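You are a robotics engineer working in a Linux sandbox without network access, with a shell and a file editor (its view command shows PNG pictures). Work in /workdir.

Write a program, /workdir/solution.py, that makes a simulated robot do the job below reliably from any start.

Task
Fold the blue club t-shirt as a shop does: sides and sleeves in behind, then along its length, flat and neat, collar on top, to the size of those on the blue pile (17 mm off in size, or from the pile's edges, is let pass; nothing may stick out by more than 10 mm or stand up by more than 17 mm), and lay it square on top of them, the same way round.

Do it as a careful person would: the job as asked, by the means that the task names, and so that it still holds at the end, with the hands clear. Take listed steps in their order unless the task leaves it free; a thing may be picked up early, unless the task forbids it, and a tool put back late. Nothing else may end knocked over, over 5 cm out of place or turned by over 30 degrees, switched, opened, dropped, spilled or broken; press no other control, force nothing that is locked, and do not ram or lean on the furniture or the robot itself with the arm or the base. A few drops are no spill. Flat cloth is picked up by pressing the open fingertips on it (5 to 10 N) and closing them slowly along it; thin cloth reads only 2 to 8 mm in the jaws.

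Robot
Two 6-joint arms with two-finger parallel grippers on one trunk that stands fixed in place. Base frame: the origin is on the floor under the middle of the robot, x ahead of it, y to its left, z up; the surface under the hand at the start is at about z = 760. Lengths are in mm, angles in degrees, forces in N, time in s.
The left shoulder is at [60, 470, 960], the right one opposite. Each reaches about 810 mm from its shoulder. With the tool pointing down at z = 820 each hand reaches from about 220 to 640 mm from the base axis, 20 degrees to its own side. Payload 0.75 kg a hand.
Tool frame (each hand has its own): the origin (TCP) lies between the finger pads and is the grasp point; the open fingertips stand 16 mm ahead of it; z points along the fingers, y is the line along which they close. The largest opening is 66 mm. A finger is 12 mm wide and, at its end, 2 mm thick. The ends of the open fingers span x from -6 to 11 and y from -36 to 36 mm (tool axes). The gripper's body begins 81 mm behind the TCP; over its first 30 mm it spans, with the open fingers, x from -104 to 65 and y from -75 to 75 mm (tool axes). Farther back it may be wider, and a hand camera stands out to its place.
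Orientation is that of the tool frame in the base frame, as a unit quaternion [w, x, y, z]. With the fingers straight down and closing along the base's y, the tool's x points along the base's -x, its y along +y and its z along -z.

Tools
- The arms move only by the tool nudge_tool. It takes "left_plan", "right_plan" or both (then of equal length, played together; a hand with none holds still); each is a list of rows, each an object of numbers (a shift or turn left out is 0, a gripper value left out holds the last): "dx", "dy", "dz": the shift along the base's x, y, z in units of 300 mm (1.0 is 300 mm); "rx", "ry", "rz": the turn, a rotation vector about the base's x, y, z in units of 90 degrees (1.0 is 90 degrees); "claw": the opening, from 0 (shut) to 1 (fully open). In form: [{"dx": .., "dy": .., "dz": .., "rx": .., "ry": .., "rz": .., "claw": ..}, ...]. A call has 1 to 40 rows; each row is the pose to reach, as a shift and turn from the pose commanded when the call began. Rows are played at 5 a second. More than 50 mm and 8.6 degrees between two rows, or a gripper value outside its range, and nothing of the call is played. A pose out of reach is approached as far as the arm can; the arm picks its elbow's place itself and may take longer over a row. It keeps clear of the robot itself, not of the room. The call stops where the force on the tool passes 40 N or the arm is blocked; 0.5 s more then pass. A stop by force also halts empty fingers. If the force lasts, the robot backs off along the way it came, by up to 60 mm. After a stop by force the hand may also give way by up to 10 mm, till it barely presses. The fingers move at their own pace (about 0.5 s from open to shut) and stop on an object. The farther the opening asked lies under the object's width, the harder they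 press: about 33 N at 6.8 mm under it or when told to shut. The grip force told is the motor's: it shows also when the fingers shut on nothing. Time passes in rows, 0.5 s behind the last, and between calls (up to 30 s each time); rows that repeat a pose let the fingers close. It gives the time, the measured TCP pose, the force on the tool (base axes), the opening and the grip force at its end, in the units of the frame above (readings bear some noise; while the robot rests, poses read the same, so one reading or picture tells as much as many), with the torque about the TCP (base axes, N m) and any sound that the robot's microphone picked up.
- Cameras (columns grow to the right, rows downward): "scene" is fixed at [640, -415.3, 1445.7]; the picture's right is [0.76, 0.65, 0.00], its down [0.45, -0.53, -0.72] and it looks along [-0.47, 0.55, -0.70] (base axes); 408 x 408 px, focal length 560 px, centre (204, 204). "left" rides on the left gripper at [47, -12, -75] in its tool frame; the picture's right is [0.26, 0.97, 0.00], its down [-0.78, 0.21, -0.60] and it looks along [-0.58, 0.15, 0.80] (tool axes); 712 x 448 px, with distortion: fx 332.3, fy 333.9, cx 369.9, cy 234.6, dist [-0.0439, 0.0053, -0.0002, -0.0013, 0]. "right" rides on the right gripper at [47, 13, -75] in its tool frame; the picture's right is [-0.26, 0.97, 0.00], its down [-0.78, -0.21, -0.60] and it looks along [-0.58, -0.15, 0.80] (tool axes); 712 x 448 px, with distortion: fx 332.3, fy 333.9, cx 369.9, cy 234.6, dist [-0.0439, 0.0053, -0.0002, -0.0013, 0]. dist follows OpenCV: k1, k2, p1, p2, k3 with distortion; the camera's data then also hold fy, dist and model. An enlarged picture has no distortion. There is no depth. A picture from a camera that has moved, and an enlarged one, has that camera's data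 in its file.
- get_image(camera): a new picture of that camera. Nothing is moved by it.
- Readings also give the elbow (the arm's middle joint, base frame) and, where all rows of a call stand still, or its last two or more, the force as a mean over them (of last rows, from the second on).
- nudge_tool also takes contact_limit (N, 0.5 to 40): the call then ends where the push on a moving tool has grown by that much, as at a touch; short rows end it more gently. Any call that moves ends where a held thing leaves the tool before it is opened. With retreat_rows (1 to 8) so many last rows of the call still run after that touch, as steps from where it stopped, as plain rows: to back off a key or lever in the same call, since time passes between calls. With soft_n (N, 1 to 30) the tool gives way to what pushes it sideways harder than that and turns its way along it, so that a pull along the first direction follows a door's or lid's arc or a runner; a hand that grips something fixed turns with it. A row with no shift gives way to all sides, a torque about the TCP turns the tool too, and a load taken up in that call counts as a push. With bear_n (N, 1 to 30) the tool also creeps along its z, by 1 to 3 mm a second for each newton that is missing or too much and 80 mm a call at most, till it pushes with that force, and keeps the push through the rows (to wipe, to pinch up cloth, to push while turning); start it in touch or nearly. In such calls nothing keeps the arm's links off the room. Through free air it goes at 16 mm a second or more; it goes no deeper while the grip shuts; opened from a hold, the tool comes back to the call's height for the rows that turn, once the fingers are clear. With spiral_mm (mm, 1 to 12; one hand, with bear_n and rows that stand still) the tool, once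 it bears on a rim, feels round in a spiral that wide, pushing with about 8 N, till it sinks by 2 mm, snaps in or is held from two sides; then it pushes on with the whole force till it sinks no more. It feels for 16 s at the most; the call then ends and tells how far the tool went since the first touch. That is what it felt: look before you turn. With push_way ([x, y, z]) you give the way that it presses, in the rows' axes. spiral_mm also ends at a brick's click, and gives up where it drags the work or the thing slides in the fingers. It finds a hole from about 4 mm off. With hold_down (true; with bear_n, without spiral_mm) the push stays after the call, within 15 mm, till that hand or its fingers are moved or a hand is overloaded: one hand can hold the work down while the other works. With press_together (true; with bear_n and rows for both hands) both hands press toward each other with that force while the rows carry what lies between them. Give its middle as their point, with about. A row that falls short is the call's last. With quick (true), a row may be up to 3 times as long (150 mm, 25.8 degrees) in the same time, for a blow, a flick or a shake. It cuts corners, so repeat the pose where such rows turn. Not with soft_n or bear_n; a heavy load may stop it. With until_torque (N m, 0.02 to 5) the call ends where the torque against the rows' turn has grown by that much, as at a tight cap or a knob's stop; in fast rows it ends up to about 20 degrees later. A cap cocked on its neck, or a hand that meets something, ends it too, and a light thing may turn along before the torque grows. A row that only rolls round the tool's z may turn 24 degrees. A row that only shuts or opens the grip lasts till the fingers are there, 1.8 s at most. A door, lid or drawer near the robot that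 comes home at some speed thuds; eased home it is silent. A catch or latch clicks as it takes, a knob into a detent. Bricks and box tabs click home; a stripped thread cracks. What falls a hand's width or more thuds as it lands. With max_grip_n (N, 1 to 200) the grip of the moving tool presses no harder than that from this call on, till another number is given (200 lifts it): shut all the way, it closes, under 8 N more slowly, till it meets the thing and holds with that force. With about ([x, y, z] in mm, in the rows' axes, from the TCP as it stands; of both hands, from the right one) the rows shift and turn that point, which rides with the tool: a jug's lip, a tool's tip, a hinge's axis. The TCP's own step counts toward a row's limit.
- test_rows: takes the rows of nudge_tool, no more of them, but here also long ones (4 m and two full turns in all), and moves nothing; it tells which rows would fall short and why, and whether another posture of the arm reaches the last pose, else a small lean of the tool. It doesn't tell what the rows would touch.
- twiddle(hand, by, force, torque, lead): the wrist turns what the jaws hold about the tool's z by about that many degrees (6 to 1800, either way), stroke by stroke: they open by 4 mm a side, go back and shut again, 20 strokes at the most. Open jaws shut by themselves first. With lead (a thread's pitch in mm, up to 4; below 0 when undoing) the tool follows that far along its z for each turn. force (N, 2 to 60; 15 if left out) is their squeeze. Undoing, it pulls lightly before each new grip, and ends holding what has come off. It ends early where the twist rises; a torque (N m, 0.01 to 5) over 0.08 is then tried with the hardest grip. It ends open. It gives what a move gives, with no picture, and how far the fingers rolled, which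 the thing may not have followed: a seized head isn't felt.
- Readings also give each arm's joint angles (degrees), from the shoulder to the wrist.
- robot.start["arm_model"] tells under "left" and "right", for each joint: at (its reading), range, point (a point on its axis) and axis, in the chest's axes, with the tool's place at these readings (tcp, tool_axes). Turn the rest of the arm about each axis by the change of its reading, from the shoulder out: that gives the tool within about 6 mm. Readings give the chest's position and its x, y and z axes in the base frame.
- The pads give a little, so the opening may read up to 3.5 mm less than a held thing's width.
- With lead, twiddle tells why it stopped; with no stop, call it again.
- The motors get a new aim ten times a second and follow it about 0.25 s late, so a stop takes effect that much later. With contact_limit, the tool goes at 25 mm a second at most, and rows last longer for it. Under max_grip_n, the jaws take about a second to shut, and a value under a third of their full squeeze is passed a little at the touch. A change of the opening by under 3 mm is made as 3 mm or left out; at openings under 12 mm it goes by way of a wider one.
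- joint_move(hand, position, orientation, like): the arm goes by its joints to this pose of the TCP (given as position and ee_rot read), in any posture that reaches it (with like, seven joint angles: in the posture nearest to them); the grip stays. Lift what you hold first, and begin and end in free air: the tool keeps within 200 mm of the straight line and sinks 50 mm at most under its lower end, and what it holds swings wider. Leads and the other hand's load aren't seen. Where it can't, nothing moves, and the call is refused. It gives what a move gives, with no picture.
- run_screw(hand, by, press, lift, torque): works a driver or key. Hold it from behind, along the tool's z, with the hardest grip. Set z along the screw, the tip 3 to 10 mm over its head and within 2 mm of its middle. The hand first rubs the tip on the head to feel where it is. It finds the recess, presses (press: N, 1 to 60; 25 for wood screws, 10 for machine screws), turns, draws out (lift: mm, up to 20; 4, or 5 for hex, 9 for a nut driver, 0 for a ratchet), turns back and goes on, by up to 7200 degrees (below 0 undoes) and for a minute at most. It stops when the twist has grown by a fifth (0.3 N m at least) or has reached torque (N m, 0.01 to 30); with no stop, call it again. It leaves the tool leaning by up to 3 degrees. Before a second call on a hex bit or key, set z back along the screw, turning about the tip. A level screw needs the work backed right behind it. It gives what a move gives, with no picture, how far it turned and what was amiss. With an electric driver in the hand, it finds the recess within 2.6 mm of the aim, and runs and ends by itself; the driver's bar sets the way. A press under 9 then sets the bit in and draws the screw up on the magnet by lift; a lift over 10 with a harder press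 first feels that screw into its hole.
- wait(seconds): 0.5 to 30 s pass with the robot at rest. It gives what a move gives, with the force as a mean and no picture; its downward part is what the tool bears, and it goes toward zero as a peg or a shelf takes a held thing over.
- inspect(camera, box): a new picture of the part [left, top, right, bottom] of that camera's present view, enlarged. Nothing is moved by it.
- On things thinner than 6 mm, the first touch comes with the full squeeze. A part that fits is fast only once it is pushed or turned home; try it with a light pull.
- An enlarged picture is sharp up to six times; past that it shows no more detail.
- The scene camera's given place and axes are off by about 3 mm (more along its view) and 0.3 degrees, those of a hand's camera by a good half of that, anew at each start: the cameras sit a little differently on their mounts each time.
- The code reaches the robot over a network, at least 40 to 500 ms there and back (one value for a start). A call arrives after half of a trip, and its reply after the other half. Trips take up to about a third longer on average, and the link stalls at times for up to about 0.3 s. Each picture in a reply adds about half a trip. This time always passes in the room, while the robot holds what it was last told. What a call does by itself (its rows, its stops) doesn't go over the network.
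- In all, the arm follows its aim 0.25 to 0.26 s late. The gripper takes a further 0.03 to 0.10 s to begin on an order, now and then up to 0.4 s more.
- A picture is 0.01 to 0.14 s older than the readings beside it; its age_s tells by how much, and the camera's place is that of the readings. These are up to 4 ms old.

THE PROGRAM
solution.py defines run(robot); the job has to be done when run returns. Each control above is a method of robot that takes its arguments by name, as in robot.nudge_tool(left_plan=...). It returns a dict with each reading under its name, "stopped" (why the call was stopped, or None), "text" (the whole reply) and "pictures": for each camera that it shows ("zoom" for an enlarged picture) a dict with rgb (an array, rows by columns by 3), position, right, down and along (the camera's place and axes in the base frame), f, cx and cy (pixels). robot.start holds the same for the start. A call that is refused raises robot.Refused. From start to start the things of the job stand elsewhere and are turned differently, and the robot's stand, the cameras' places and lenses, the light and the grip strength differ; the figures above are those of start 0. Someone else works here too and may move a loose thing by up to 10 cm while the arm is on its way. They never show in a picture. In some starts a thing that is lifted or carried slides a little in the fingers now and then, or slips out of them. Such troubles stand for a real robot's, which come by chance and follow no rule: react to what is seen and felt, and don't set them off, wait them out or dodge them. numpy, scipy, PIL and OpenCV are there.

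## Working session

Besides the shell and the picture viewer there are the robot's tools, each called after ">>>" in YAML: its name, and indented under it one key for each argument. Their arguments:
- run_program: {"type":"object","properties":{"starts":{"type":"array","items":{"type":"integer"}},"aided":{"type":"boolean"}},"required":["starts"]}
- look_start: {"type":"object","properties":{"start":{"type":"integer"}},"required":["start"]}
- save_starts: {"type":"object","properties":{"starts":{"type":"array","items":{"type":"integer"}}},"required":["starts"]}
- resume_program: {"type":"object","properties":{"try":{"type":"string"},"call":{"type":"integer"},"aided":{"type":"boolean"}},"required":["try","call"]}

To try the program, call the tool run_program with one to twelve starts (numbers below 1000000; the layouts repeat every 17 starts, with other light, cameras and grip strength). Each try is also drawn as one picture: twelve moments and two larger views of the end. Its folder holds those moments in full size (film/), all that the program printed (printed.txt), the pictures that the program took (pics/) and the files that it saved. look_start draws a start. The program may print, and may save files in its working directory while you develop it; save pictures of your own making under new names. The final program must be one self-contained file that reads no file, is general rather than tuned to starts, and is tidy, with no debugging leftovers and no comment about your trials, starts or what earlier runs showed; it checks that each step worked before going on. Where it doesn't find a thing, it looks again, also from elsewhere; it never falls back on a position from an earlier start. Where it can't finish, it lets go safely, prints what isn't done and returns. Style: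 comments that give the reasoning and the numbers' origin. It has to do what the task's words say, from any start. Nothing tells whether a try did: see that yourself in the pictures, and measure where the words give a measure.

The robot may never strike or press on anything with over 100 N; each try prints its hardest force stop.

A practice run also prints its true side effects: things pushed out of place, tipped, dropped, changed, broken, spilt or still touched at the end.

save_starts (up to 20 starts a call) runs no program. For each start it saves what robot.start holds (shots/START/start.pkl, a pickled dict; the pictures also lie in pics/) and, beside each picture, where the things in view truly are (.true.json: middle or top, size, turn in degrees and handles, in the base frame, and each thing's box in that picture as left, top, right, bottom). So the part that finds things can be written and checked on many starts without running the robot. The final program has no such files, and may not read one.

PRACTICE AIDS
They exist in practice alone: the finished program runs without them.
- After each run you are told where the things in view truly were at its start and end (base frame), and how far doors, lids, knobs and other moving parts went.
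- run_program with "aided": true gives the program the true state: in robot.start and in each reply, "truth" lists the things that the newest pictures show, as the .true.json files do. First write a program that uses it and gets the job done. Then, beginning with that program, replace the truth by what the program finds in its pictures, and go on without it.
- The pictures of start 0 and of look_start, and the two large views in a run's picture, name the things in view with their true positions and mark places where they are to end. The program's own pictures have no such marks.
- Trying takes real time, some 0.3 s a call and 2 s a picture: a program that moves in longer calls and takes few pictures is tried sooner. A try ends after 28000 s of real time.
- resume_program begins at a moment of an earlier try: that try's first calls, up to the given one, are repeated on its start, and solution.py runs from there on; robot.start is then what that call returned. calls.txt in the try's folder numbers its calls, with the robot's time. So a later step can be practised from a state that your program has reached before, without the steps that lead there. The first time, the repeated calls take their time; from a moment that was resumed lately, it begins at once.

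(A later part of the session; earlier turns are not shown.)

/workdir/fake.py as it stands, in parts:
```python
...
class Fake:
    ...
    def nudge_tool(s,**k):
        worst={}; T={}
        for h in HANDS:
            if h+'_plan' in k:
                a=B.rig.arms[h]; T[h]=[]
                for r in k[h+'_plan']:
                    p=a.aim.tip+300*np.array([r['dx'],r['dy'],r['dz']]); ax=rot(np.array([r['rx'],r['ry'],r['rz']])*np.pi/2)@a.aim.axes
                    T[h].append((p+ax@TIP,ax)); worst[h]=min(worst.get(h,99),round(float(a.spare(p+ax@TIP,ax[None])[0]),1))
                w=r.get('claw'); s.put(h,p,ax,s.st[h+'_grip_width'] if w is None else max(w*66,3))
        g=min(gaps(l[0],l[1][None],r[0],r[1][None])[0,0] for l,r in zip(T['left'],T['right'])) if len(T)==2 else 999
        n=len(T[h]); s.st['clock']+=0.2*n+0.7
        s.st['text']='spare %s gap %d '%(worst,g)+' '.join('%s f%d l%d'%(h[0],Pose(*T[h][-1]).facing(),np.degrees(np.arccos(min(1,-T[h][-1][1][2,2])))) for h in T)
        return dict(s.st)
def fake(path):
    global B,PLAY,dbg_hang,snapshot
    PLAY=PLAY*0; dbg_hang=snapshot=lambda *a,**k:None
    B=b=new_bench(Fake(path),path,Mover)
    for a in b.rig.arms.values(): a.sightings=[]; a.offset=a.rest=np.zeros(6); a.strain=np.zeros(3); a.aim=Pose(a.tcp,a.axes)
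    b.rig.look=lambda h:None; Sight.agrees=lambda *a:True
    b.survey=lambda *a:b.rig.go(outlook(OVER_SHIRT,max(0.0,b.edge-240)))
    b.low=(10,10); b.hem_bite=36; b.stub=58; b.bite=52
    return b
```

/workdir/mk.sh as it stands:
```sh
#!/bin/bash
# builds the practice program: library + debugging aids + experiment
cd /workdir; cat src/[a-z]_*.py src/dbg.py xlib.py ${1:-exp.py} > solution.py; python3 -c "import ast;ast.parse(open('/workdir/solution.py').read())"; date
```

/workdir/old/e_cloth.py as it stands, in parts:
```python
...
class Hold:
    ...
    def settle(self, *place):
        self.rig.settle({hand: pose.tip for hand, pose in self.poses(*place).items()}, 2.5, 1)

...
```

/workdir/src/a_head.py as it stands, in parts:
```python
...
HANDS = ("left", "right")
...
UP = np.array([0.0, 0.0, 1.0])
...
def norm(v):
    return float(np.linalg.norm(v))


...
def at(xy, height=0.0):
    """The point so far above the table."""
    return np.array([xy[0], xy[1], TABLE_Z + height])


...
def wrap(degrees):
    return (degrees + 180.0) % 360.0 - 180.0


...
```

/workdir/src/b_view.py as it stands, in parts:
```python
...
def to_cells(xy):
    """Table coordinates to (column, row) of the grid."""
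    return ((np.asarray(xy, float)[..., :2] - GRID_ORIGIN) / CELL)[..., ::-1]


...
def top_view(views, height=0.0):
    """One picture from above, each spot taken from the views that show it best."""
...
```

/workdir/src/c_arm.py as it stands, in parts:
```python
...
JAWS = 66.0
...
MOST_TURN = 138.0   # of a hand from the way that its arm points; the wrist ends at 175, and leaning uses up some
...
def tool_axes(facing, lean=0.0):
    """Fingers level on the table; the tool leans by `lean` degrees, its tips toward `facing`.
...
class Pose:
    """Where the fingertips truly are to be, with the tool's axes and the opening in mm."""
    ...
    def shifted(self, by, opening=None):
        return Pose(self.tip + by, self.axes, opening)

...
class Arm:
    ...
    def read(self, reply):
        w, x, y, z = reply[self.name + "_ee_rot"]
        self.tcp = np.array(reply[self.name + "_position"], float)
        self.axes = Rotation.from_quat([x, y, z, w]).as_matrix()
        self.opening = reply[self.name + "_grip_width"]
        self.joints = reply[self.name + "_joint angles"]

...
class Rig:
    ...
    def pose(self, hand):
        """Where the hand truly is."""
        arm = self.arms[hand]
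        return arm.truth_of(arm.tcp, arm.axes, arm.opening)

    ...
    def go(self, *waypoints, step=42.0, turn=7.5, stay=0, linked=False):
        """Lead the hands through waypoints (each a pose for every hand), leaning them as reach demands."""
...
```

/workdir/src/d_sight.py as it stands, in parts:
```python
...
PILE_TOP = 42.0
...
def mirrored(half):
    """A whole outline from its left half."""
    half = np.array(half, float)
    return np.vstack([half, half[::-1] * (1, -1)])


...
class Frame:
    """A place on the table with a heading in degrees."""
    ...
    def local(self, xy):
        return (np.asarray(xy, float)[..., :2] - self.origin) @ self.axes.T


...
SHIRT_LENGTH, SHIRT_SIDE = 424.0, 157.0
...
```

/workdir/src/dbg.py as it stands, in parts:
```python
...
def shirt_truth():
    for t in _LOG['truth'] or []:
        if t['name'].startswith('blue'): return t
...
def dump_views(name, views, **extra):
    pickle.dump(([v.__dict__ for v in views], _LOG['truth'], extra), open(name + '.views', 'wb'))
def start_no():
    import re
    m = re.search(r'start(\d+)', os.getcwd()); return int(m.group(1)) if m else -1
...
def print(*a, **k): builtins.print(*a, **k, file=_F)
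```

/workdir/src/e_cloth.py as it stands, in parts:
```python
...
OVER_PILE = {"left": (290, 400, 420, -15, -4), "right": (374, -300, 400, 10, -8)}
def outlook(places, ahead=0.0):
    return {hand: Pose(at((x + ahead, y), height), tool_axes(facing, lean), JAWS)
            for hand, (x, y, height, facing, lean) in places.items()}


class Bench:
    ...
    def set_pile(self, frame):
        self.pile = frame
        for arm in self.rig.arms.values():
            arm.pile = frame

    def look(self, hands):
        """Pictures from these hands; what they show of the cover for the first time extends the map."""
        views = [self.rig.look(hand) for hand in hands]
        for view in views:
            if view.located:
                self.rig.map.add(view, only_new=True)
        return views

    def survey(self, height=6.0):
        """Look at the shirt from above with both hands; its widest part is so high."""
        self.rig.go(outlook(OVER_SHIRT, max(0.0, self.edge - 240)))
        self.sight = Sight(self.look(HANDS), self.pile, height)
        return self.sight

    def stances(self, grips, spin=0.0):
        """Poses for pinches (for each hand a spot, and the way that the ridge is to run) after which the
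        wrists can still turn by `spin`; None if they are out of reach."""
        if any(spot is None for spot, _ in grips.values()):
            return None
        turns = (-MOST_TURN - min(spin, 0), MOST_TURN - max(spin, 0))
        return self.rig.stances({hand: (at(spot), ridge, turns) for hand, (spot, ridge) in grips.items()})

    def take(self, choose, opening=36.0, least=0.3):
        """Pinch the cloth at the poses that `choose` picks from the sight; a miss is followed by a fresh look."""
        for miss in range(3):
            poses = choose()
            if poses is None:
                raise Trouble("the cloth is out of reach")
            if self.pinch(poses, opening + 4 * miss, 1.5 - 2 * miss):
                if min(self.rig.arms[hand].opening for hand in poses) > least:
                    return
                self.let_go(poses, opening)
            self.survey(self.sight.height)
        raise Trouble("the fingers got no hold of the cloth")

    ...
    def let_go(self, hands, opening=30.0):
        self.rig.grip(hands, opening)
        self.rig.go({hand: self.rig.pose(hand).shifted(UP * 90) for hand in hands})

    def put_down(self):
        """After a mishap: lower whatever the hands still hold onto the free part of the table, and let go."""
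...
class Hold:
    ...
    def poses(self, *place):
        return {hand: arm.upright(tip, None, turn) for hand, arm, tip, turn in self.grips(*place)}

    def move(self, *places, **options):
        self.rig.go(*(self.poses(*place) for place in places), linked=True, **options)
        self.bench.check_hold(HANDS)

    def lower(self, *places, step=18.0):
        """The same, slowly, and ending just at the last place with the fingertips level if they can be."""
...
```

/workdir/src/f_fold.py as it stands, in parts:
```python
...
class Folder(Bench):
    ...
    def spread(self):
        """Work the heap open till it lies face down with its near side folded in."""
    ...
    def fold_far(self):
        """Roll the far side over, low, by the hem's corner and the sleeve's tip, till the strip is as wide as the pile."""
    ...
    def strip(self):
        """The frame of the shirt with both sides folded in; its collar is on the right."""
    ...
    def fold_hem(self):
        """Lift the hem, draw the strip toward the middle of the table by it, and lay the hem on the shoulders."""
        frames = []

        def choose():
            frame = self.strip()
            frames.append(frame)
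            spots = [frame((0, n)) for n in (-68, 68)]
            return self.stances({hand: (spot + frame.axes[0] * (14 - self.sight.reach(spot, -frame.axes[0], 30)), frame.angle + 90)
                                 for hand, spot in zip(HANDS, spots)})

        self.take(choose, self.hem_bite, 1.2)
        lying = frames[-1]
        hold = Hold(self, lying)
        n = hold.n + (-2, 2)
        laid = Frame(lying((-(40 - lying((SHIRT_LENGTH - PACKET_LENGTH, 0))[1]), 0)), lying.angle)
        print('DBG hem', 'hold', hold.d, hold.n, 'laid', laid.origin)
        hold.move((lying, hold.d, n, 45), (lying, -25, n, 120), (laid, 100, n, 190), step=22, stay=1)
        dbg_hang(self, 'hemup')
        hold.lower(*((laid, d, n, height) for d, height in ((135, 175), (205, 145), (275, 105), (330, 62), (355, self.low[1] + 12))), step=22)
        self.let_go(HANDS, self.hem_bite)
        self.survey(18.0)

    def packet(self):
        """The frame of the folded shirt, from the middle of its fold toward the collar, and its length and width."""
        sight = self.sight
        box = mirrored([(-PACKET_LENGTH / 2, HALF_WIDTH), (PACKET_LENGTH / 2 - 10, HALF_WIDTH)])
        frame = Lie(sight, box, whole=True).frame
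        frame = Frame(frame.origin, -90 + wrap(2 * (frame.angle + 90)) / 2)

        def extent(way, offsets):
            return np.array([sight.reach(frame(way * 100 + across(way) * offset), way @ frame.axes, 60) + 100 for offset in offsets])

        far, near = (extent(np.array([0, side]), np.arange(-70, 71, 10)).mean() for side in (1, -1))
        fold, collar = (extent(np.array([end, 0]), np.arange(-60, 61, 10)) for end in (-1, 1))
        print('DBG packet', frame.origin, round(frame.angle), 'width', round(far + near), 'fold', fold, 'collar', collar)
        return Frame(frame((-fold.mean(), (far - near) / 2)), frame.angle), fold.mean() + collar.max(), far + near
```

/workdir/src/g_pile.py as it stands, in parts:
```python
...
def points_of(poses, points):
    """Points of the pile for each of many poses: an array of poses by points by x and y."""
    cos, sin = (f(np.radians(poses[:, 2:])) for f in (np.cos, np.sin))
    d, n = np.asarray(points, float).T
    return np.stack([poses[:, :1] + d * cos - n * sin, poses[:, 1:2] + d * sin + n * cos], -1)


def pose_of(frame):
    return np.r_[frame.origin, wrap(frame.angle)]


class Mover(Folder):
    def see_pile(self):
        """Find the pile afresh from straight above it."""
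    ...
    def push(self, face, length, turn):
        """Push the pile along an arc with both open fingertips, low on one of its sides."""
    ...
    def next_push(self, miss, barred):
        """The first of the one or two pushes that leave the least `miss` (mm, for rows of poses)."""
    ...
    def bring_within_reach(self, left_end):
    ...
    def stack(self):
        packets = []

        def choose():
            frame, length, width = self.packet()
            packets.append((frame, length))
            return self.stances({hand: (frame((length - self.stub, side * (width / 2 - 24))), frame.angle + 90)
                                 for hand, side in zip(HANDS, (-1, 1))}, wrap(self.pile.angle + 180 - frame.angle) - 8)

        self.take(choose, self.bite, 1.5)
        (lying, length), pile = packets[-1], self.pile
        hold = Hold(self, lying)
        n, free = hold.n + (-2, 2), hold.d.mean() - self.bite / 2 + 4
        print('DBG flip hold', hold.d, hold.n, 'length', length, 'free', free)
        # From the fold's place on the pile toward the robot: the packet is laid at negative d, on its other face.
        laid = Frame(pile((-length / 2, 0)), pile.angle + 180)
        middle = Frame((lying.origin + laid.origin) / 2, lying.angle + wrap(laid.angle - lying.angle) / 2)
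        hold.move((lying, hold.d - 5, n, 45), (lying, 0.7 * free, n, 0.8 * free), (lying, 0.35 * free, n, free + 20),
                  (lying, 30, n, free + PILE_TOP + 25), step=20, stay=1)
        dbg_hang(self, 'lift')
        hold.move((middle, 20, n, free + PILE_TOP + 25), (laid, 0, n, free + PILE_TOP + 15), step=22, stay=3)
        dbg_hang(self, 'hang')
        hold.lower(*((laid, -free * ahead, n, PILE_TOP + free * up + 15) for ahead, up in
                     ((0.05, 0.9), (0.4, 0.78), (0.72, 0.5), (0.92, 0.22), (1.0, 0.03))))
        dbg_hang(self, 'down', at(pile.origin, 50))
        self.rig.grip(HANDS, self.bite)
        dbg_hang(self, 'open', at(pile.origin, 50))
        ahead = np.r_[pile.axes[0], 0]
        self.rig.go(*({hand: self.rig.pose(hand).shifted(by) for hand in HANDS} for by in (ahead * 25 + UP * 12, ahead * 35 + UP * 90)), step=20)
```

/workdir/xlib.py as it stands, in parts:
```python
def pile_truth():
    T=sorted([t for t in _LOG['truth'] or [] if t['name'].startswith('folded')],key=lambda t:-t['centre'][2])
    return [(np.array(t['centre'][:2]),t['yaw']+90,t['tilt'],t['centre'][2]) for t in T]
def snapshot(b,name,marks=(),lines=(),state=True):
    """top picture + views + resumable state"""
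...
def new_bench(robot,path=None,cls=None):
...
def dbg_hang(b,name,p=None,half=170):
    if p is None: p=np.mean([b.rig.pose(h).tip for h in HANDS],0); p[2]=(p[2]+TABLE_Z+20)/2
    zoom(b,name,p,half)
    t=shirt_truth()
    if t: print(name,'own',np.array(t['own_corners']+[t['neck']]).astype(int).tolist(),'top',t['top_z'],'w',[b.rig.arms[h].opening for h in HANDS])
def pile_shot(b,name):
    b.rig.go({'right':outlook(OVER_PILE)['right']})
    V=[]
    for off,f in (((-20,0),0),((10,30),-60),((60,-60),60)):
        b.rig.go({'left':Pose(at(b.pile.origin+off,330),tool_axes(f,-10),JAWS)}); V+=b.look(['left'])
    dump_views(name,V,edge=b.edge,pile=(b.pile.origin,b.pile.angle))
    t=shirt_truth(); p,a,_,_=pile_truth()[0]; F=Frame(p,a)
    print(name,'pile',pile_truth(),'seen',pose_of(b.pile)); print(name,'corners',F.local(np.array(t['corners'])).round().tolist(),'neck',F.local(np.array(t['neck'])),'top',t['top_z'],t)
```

View /workdir/v/m.png

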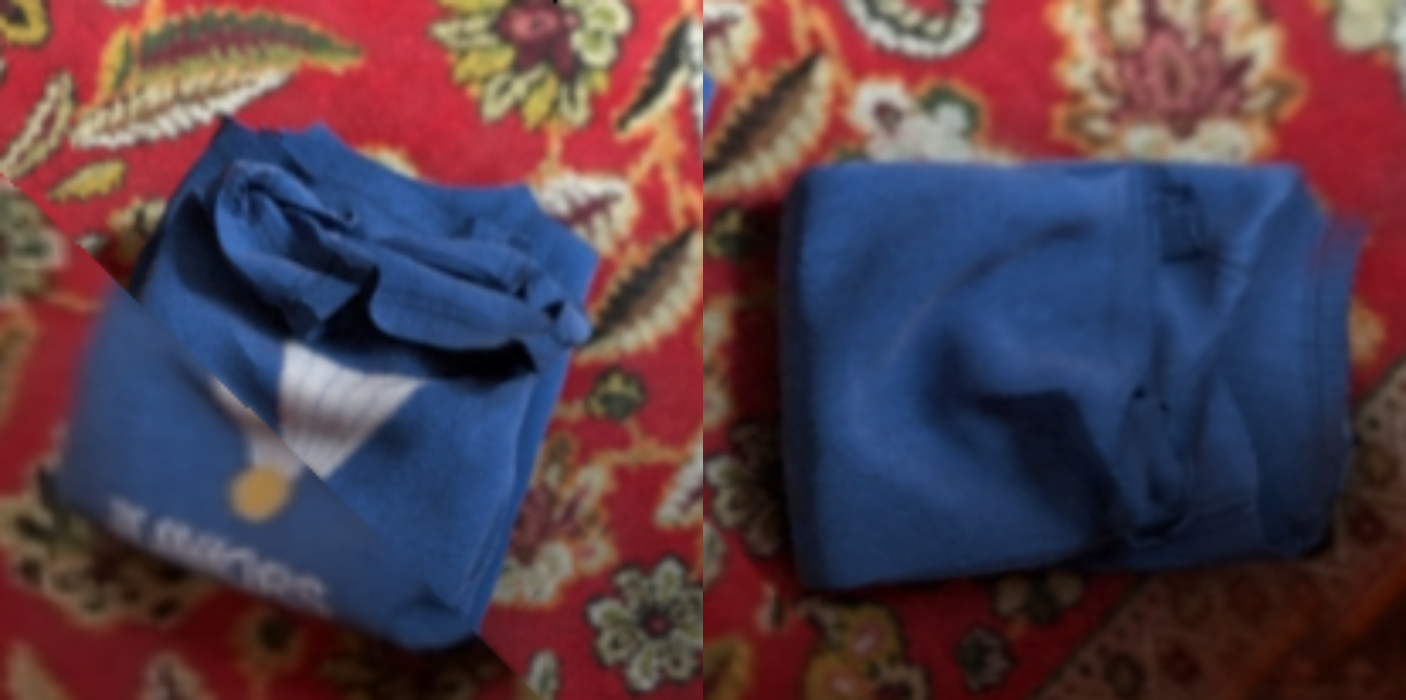

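```bash
cd /workdir && python3 - <<'EOF'
import re
p='src/e_cloth.py'; s=open(p).read()
s=s.replace('''        turns = (-MOST_TURN - min(spin, 0), MOST_TURN - max(spin, 0))
''','''        turns = (-MOST_TURN - min(spin, 0), most - max(spin, 0))
''').replace("def stances(self, grips, spin=0.0):","def stances(self, grips, spin=0.0, most=MOST_TURN):")
s=s.replace("def take(self, choose, opening=36.0, least=0.3):","def take(self, choose, opening=36.0, least=0.3, height=1.5):").replace("1.5 - 2 * miss","height - 2 * miss")
open(p,'w').write(s)
p='src/f_fold.py'; s=open(p).read()
old=s[s.index("        laid = Frame(lying((-(40"):s.index("    def packet(self):")]
new='''        laid = Frame(lying((-(-195 - lying((SHIRT_LENGTH, 0))[1]), 0)), lying.angle)
        print('DBG hem', 'hold', hold.d, hold.n, 'laid', laid.origin, laid.angle)
        hold.move((lying, hold.d, n, 45), (lying, -25, n, 120), (laid, 80, n, 190), step=22, stay=1)
        dbg_hang(self, 'hemup')
        hold.move(*((laid, d, n, height) for d, height in ((115, 178), (200, 150), (285, 108))), step=22)
        dump_views('hemmid', self.look(HANDS), laid=(laid.origin, laid.angle), edge=self.edge)
        land = SHIRT_LENGTH - self.gap - 14
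        hold.lower((laid, land - 25, n, 58), (laid, land, n, self.low[1] + 12), step=22)
        self.let_go(HANDS, self.hem_bite)
        self.survey(18.0)

'''
s=s.replace(old,new); open(p,'w').write(s)
p='src/g_pile.py'; s=open(p).read()
s=s.replace("side * (width / 2 - 24))), frame.angle + 90)","side * (width / 2 - 21))), frame.angle + 90)")
s=s.replace("wrap(self.pile.angle + 180 - frame.angle) - 8)","wrap(self.pile.angle + 180 - frame.angle) + 35, 90)")
s=s.replace("self.take(choose, self.bite, 1.5)","self.take(choose, self.bite, 1.5, -1.0)")
old=s[s.index("        dbg_hang(self, 'down'"):]
new='''        self.let_go(HANDS, self.bite)

    def wipe(self):
        rig, pile = self.rig, self.pile
        rig.go({"right": outlook(OVER_PILE)["right"]})
        for n in (48, -48):
            def over(d, height):
                return {"left": Pose(at(pile((d, n)), PILE_TOP + height), tool_axes(pile.angle, 15), 50.0)}
            rig.go(over(-35, 100), over(-35, 36))
            rig.settle({"left": over(-35, self.brush)["left"].tip}, 2, 1)
            rig.go(over(70, self.brush), over(135, self.brush - 4), step=16)
            rig.go(over(145, 100))

    def bring_home(self, home):
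        box = mirrored([(-111, 92), (111, 92)])

        def barred(poses):
            return self.edge + 5 - points_of(poses, box)[..., 0].min(1)

        def miss(poses):
            return np.linalg.norm(poses[:, :2] - home[:2], axis=1) + 1.5 * np.abs(wrap(poses[:, 2] - home[2]))

        for _ in range(3):
            if miss(pose_of(self.pile)[None])[0] <= 30:
                return
            self.push(*self.next_push(miss, barred))
            self.see_pile()
'''
s=s.replace(old,new); open(p,'w').write(s)
p='xlib.py'; s=open(p).read()
s=s[:s.index("def pile_shot")]+'''def pile_shot(b,name,side=True):
    b.rig.go({'right':outlook(OVER_PILE)['right']})
    V=[]
    for off,f in (((-60,0),0),((0,60),-70)):
        b.rig.go({'left':Pose(at(b.pile.origin+off,300),tool_axes(f,-10),JAWS)}); V+=b.look(['left'])
    if side:
        b.rig.go({'left':Pose(at(b.pile((0,200)),110),tool_axes(b.pile.angle-90,25),JAWS)}); V+=b.look(['left'])
        b.rig.go({'left':b.rig.pose('left').shifted(UP*80)})
    dump_views(name,V,edge=b.edge,pile=(b.pile.origin,b.pile.angle))
    t=shirt_truth(); p,a,_,_=pile_truth()[0]; F=Frame(p,a)
    print(name,'pile',pile_truth(),'seen',pose_of(b.pile)); print(name,'corners',F.local(np.array(t['corners'])).round().tolist(),'neck',F.local(np.array(t['neck'])),'top',t['top_z'])
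    im,_=top_view(V[:2],65); im=np.ascontiguousarray(im[...,::-1])
    M=np.float32([to_cells(F((150,150))),to_cells(F((150,-150))),to_cells(F((-150,150)))])
    im=cv2.warpAffine(im,cv2.getAffineTransform(M,np.float32([(0,0),(450,0),(0,450)])),(450,450),flags=cv2.INTER_CUBIC)
    cv2.rectangle(im,(int(1.5*(150-94.5)),int(1.5*(150-114.5))),(int(1.5*(150+94.5)),int(1.5*(150+114.5))),(0,255,255),1)
    cv2.putText(im,f"{start_no()} {name} top={t['top_z']-802:.0f}",(4,442),0,0.6,(0,255,255),2); cv2.imwrite(name+'.png',im)
    if side: cv2.imwrite(name+'_side.png',V[2].rgb[...,::-1])
'''
open(p,'w').write(s)
EOF
cat > exp.py <<'EOF'
RESUME={1:'/workdir/runs/025_start1/strip.pkl'}
def run(robot):
    k=start_no(); resumed=robot.start.get('clock',0)>5 or 'clock' not in robot.start
    b=new_bench(robot,RESUME[k] if resumed else None,Mover)
    b.low=(10,10); b.hem_bite=36; b.patience=300; b.brush=24
    b.gap,b.stub,b.bite=((45,52,46),(25,34,44),(25,32,38))[[0,1,2,3,5,7,8,9,12,13,15,16].index(k)%3]
    print('variant',b.gap,b.stub,b.bite)
    try:
        if not resumed:
            b.spread()
            dbg_hang(b,'near',at((470,-180),10),240)
            b.fold_far(); snapshot(b,'strip'); dbg_hang(b,'strip',at((430,-180),10),240)
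        b.fold_hem(); snapshot(b,'packet'); dbg_hang(b,'packet',at((430,-80),20))
        b.packet()
        b.see_pile(); home=pose_of(b.pile); b.bring_within_reach(b.sight.points[:,1].max()); b.survey(18.0); snapshot(b,'ready')
        b.stack(); pile_shot(b,'stacked')
        b.wipe(); pile_shot(b,'wiped')
    except Trouble as e:
        print('TROUBLE',e); b.put_down(); b.survey(); snapshot(b,'trouble')
EOF
sed -i 's/b.low=(10,10); b.hem_bite=36; b.stub=58; b.bite=52/b.low=(10,10); b.hem_bite=36; b.stub=34; b.bite=44; b.gap=25; b.brush=24; b.look=lambda h:[]/; s/dbg_hang=snapshot=lambda/dump_views=dbg_hang=snapshot=lambda/; s/global B,PLAY,dbg_hang,snapshot/global B,PLAY,dbg_hang,snapshot,dump_views/' fake.py
cat > t12.py <<'EOF'
exec(open('fake.py').read())
b=fake('runs/025_start1/strip.pkl'); t=time.time()
b.fold_hem(); print('cpu',time.time()-t)
for x,pile in ((420,Frame((480,190),-17)),(460,Frame((520,120),20))):
    b.packet=lambda:(Frame((x,27),-90),222,184); b.set_pile(pile); b.stack(); b.wipe(); print('cpu',time.time()-t)
EOF
python3 t12.py | cut -c1-260
```

```text
DBG strip [413.1  17.7] 273 widths [174, 182, 181, 182, 176] hem [9.0, 1.0, -3.0] collar [-13.5, -13.5, -2.0]
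   #78 t=4.7 real=0 n=20  l:[334.9, 8.4, 847.2] w=66.0 F=0 r:[478.8, 4.2, 850.9] w=66.0 F=0 spare {'left': 2.9, 'right': 0.3} gap 7 l f-176 l32 r f3 l20
   #79 t=5.800000000000001 real=0 n=2  l:[334.9, 8.5, 799.8] w=36.0 F=0 r:[478.9, 4.3, 803.4] w=36.0 F=0 spare {'left': 19.1, 'right': 0.9} gap 18 l f-176 l32 r f3 l20
   #80 t=6.9 real=0 n=2  l:[335.0, 8.4, 793.8] w=36.0 F=0 r:[478.8, 4.2, 797.4] w=36.0 F=0 spare {'left': 19.1, 'right': 1.1} gap 18 l f-176 l31 r f3 l19
   #81 t=8.0 real=0 n=2  l:[334.9, 8.2, 774.0] w=36.0 F=0 r:[478.8, 4.3, 777.6] w=36.0 F=0 spare {'left': 18.1, 'right': 0.6} gap 18 l f-176 l31 r f3 l19
   #82 t=8.9 real=0 n=1  l:[334.9, 8.2, 774.0] w=3 F=0 r:[478.8, 4.3, 777.6] w=3 F=0 spare {'left': 18.1, 'right': 0.6} gap 18 l f-176 l31 r f3 l19
DBG pinch {'left': (array([-0.2,  0.1,  1.7]), 3, -177, 32), 'right': (array([-0.3, -0.2,  1.7]), 3, 3, 20)}
DBG hem hold [ 4.8 17.2] [-68.2  67.7] laid [401.7 228.1] 273.10919300268824
   #83 t=12.4 real=0 n=14  l:[323.5, 143.7, 960.2] w=3 F=0 r:[470.9, 141.1, 961.0] w=3 F=0 spare {'left': 16.3, 'right': 0.3} gap 14 l f-176 l41 r f16 l51
   #84 t=15.5 real=0 n=12  l:[342.2, -59.1, 883.4] w=3 F=0 r:[488.3, -53.6, 884.1] w=3 F=0 spare {'left': 2.2, 'right': 0.2} gap 14 l f-177 l10 r f3 l4
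   #85 t=17.6 real=0 n=7  l:[346.9, -153.6, 795.7] w=3 F=0 r:[494.7, -152.5, 798.0] w=3 F=0 spare {'left': 0.2, 'right': 1.8} gap 19 l f-179 l28 r f3 l0
DBG lowered {'left': (array([-0., -0.,  0.]), 3, -177, 0), 'right': (array([-0. , -0.1,  0. ]), 3, 3, 0)}
   #86 t=18.5 real=0 n=1  l:[346.9, -153.6, 795.7] w=36.0 F=0 r:[494.7, -152.5, 798.0] w=36.0 F=0 spare {'left': 0.2, 'right': 10.8} gap 31 l f-179 l28 r f3 l0
   #87 t=19.8 real=0 n=3  l:[346.6, -153.0, 885.2] w=36.0 F=0 r:[494.7, -152.5, 888.0] w=36.0 F=0 spare {'left': 0.6, 'right': 8.1} gap 32 l f179 l30 r f3 l0
   #88 t=23.700000000000003 real=0 n=16  l:[371.4, 170.3, 1186.2] w=66.0 F=0 r:[331.7, -404.5, 1210.1] w=66.0 F=0 spare {'left': 2.5, 'right': 2.0} gap 25 l f-59 l9 r f108 l11
cpu 2.0450897216796875
   #89 t=27.6 real=0 n=16  l:[340.9, -156.3, 848.3] w=66.0 F=0 r:[493.5, -161.0, 851.0] w=66.0 F=0 spare {'left': 2.6, 'right': 5.6} gap 41 l f-30 l44 r f0 l0
   #90 t=28.700000000000003 real=0 n=2  l:[340.9, -156.4, 798.2] w=44.0 F=0 r:[493.5, -161.0, 801.0] w=44.0 F=0 spare {'left': 2.8, 'right': 11.5} gap 51 l f-30 l43 r f0 l0
   #91 t=29.800000000000004 real=0 n=2  l:[340.9, -156.3, 792.4] w=44.0 F=0 r:[493.6, -161.0, 795.0] w=44.0 F=0 spare {'left': 2.6, 'right': 11.7} gap 51 l f-29 l43 r f0 l0
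   #92 t=30.900000000000006 real=0 n=2  l:[340.9, -156.2, 772.5] w=44.0 F=0 r:[493.7, -160.8, 775.1] w=44.0 F=0 spare {'left': 1.0, 'right': 10.9} gap 52 l f-30 l43 r f0 l1
   #93 t=31.800000000000004 real=0 n=1  l:[340.9, -156.2, 772.5] w=3 F=0 r:[493.7, -160.8, 775.1] w=3 F=0 spare {'left': 1.0, 'right': 10.9} gap 52 l f-30 l43 r f0 l1
DBG pinch {'left': (array([-0.1,  0.4, -0.9]), 3, -30, 44), 'right': (array([-0.2, -0.1, -0.8]), 3, 0, 0)}
DBG flip hold [187.6 188.1] [-71.1  70.8] length 222 free 169.85100020582718
   #94 t=36.1 real=0 n=18  l:[338.1, -3.0, 1010.5] w=3 F=0 r:[490.4, -8.3, 1012.0] w=3 F=0 spare {'left': 2.8, 'right': 0.3} gap 14 l f-25 l40 r f3 l25
   #95 t=40.6 real=0 n=19  l:[393.4, 290.7, 1002.9] w=3 F=0 r:[349.4, 142.1, 998.5] w=3 F=0 spare {'left': 19.5, 'right': 0.0} gap 14 l f-137 l0 r f-79 l37
   #96 t=44.7 real=0 n=17  l:[555.8, 241.0, 838.1] w=3 F=0 r:[509.0, 93.0, 833.2] w=3 F=0 spare {'left': 8.4, 'right': 0.2} gap 26 l f-137 l0 r f-93 l40
DBG lowered {'left': (array([-0.,  0.,  0.]), 3, -137, 0), 'right': (array([-0.,  0.,  0.]), 3, -86, 0)}
   #97 t=45.6 real=0 n=1  l:[555.8, 241.0, 838.1] w=44.0 F=0 r:[509.0, 93.0, 833.2] w=44.0 F=0 spare {'left': 8.4, 'right': 0.3} gap 28 l f-137 l0 r f-93 l39
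   #98 t=46.9 real=0 n=3  l:[555.8, 241.0, 928.1] w=44.0 F=0 r:[508.7, 92.6, 922.6] w=44.0 F=0 spare {'left': 4.5, 'right': 0.1} gap 27 l f-137 l0 r f-95 l42
   #99 t=50.4 real=0 n=14  r:[377.9, -299.6, 1175.7] w=66.0 F=0 spare {'right': 0.2} gap 999 r f10 l5Traceback (most recent call last):
  File "/workdir/t12.py", line 5, in <module>
    b.packet=lambda:(Frame((x,27),-90),222,184); b.set_pile(pile); b.stack(); b.wipe(); print('cpu',time.time()-t)
                                                                              ~~~~~~^^
  File "<string>", line 1405, in wipe
  File "<string>", line 636, in go
  File "<string>", line 584, in play
  File "<string>", line 564, in send
  File "<string>", line 12, in call
  File "<string>", line 23, in nudge_tool
KeyError: 'right'
```

```bash
cd /workdir && sed -i 's/n=len(T\[h\]);/n=len(next(iter(T.values())));/' fake.py && python3 t12.py | cut -c1-260 | tail -42 && ./mk.sh
```

```text
   #93 t=31.800000000000004 real=0 n=1  l:[340.9, -156.2, 772.5] w=3 F=0 r:[493.7, -160.8, 775.1] w=3 F=0 spare {'left': 1.0, 'right': 10.9} gap 52 l f-30 l43 r f0 l1
DBG pinch {'left': (array([-0.1,  0.4, -0.9]), 3, -30, 44), 'right': (array([-0.2, -0.1, -0.8]), 3, 0, 0)}
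DBG flip hold [187.6 188.1] [-71.1  70.8] length 222 free 169.85100020582718
   #94 t=36.1 real=0 n=18  l:[338.1, -3.0, 1010.5] w=3 F=0 r:[490.4, -8.3, 1012.0] w=3 F=0 spare {'left': 2.8, 'right': 0.3} gap 14 l f-25 l40 r f3 l25
   #95 t=40.6 real=0 n=19  l:[393.4, 290.7, 1002.9] w=3 F=0 r:[349.4, 142.1, 998.5] w=3 F=0 spare {'left': 19.5, 'right': 0.0} gap 14 l f-137 l0 r f-79 l37
   #96 t=44.7 real=0 n=17  l:[555.8, 241.0, 838.1] w=3 F=0 r:[509.0, 93.0, 833.2] w=3 F=0 spare {'left': 8.4, 'right': 0.2} gap 26 l f-137 l0 r f-93 l40
DBG lowered {'left': (array([-0.,  0.,  0.]), 3, -137, 0), 'right': (array([-0.,  0.,  0.]), 3, -86, 0)}
   #97 t=45.6 real=0 n=1  l:[555.8, 241.0, 838.1] w=44.0 F=0 r:[509.0, 93.0, 833.2] w=44.0 F=0 spare {'left': 8.4, 'right': 0.3} gap 28 l f-137 l0 r f-93 l39
   #98 t=46.9 real=0 n=3  l:[555.8, 241.0, 928.1] w=44.0 F=0 r:[508.7, 92.6, 922.6] w=44.0 F=0 spare {'left': 4.5, 'right': 0.1} gap 27 l f-137 l0 r f-95 l42
   #99 t=50.4 real=0 n=14  r:[377.9, -299.6, 1175.7] w=66.0 F=0 spare {'right': 0.2} gap 999 r f10 l5
   #100 t=54.9 real=0 n=19  l:[458.9, 246.6, 854.1] w=50.0 F=0 spare {'left': 6.0} gap 999 l f-16 l15
   #101 t=56.0 real=0 n=2  l:[459.2, 246.5, 842.2] w=50.0 F=0 spare {'left': 24.4} gap 999 l f-16 l13
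   #102 t=59.1 real=0 n=12  l:[621.5, 197.0, 838.1] w=50.0 F=0 spare {'left': 3.2} gap 999 l f-17 l14
   #103 t=60.2 real=0 n=2  l:[630.3, 194.4, 918.0] w=50.0 F=0 spare {'left': 0.5} gap 999 l f-17 l17
   #104 t=62.300000000000004 real=0 n=7  l:[430.9, 154.8, 854.1] w=50.0 F=0 spare {'left': 6.2} gap 999 l f-17 l14
   #105 t=63.400000000000006 real=0 n=2  l:[431.0, 154.7, 842.2] w=50.0 F=0 spare {'left': 28.7} gap 999 l f-17 l13
   #106 t=66.5 real=0 n=12  l:[592.7, 105.6, 838.0] w=50.0 F=0 spare {'left': 0.7} gap 999 l f-17 l17
   #107 t=67.6 real=0 n=2  l:[600.9, 103.6, 917.6] w=50.0 F=0 spare {'left': 0.5} gap 999 l f-17 l23
cpu 2.9790709018707275
   #108 t=70.3 real=0 n=10  l:[380.6, -155.1, 847.6] w=66.0 F=0 r:[533.5, -161.0, 851.0] w=66.0 F=0 spare {'left': 2.9, 'right': 4.2} gap 16 l f-35 l48 r f0 l0
   #109 t=71.39999999999999 real=0 n=2  l:[380.6, -155.1, 797.6] w=44.0 F=0 r:[533.5, -161.0, 801.0] w=44.0 F=0 spare {'left': 3.5, 'right': 4.9} gap 53 l f-35 l47 r f0 l0
   #110 t=72.49999999999999 real=0 n=2  l:[380.6, -155.1, 791.6] w=44.0 F=0 r:[533.5, -161.0, 795.0] w=44.0 F=0 spare {'left': 3.3, 'right': 5.2} gap 53 l f-35 l47 r f0 l0
   #111 t=73.59999999999998 real=0 n=2  l:[380.6, -155.1, 771.9] w=44.0 F=0 r:[533.7, -160.9, 775.1] w=44.0 F=0 spare {'left': 1.1, 'right': 4.5} gap 54 l f-35 l47 r f0 l1
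   #112 t=74.49999999999999 real=0 n=1  l:[380.6, -155.1, 771.9] w=3 F=0 r:[533.7, -160.9, 775.1] w=3 F=0 spare {'left': 1.1, 'right': 4.5} gap 55 l f-35 l47 r f0 l1
DBG pinch {'left': (array([-0.1,  0.3, -0.8]), 3, -35, 48), 'right': (array([-0.2, -0.1, -0.8]), 3, 0, 0)}
DBG flip hold [187.7 188.1] [-71.1  70.8] length 222 free 169.93486613680955
   #113 t=78.79999999999998 real=0 n=18  l:[377.6, -1.9, 1010.2] w=3 F=0 r:[528.9, -9.3, 1011.3] w=3 F=0 spare {'left': 2.3, 'right': 0.2} gap 14 l f-31 l43 r f5 l32
   #114 t=82.09999999999998 real=0 n=13  l:[388.7, 152.0, 1002.9] w=3 F=0 r:[438.3, 7.2, 1001.6] w=3 F=0 spare {'left': 19.3, 'right': 0.3} gap 14 l f-104 l14 r f-71 l19
   #115 t=86.19999999999997 real=0 n=17  l:[549.7, 206.4, 838.1] w=3 F=0 r:[592.4, 60.6, 830.9] w=3 F=0 spare {'left': 6.4, 'right': 0.2} gap 14 l f-105 l0 r f-82 l52
DBG lowered {'left': (array([-0., -0.,  0.]), 3, -105, 0), 'right': (array([-0., -0.,  0.]), 3, -70, 0)}
   #116 t=87.09999999999998 real=0 n=1  l:[549.7, 206.4, 838.1] w=44.0 F=0 r:[592.4, 60.6, 830.9] w=44.0 F=0 spare {'left': 6.4, 'right': 0.3} gap 20 l f-105 l0 r f-82 l53
   #117 t=88.39999999999998 real=0 n=3  l:[549.7, 206.4, 928.1] w=44.0 F=0 r:[592.2, 60.4, 920.4] w=44.0 F=0 spare {'left': 2.6, 'right': 0.2} gap 21 l f-105 l0 r f-84 l54
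   #118 t=91.69999999999997 real=0 n=13  r:[377.9, -299.6, 1175.7] w=66.0 F=0 spare {'right': 0.2} gap 999 r f10 l5
   #119 t=96.39999999999998 real=0 n=20  l:[469.1, 152.5, 854.1] w=50.0 F=0 spare {'left': 3.0} gap 999 l f20 l14
   #120 t=97.49999999999997 real=0 n=2  l:[469.2, 152.4, 842.2] w=50.0 F=0 spare {'left': 18.4} gap 999 l f19 l14
   #121 t=100.59999999999997 real=0 n=12  l:[628.8, 210.7, 838.1] w=50.0 F=0 spare {'left': 0.0} gap 999 l f19 l15
   #122 t=101.69999999999996 real=0 n=2  l:[636.7, 214.8, 917.9] w=50.0 F=0 spare {'left': 0.2} gap 999 l f19 l19
   #123 t=103.79999999999995 real=0 n=7  l:[501.9, 62.3, 854.1] w=50.0 F=0 spare {'left': 0.5} gap 999 l f19 l15
   #124 t=104.89999999999995 real=0 n=2  l:[502.0, 62.3, 842.2] w=50.0 F=0 spare {'left': 1.4} gap 999 l f19 l14
   #125 t=107.99999999999994 real=0 n=12  l:[656.7, 123.3, 836.6] w=50.0 F=0 spare {'left': 0.1} gap 999 l f18 l32
   #126 t=109.09999999999994 real=0 n=2  l:[665.0, 127.3, 916.0] w=50.0 F=0 spare {'left': 0.1} gap 999 l f16 l37
cpu 3.6537084579467773
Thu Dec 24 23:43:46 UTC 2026
```

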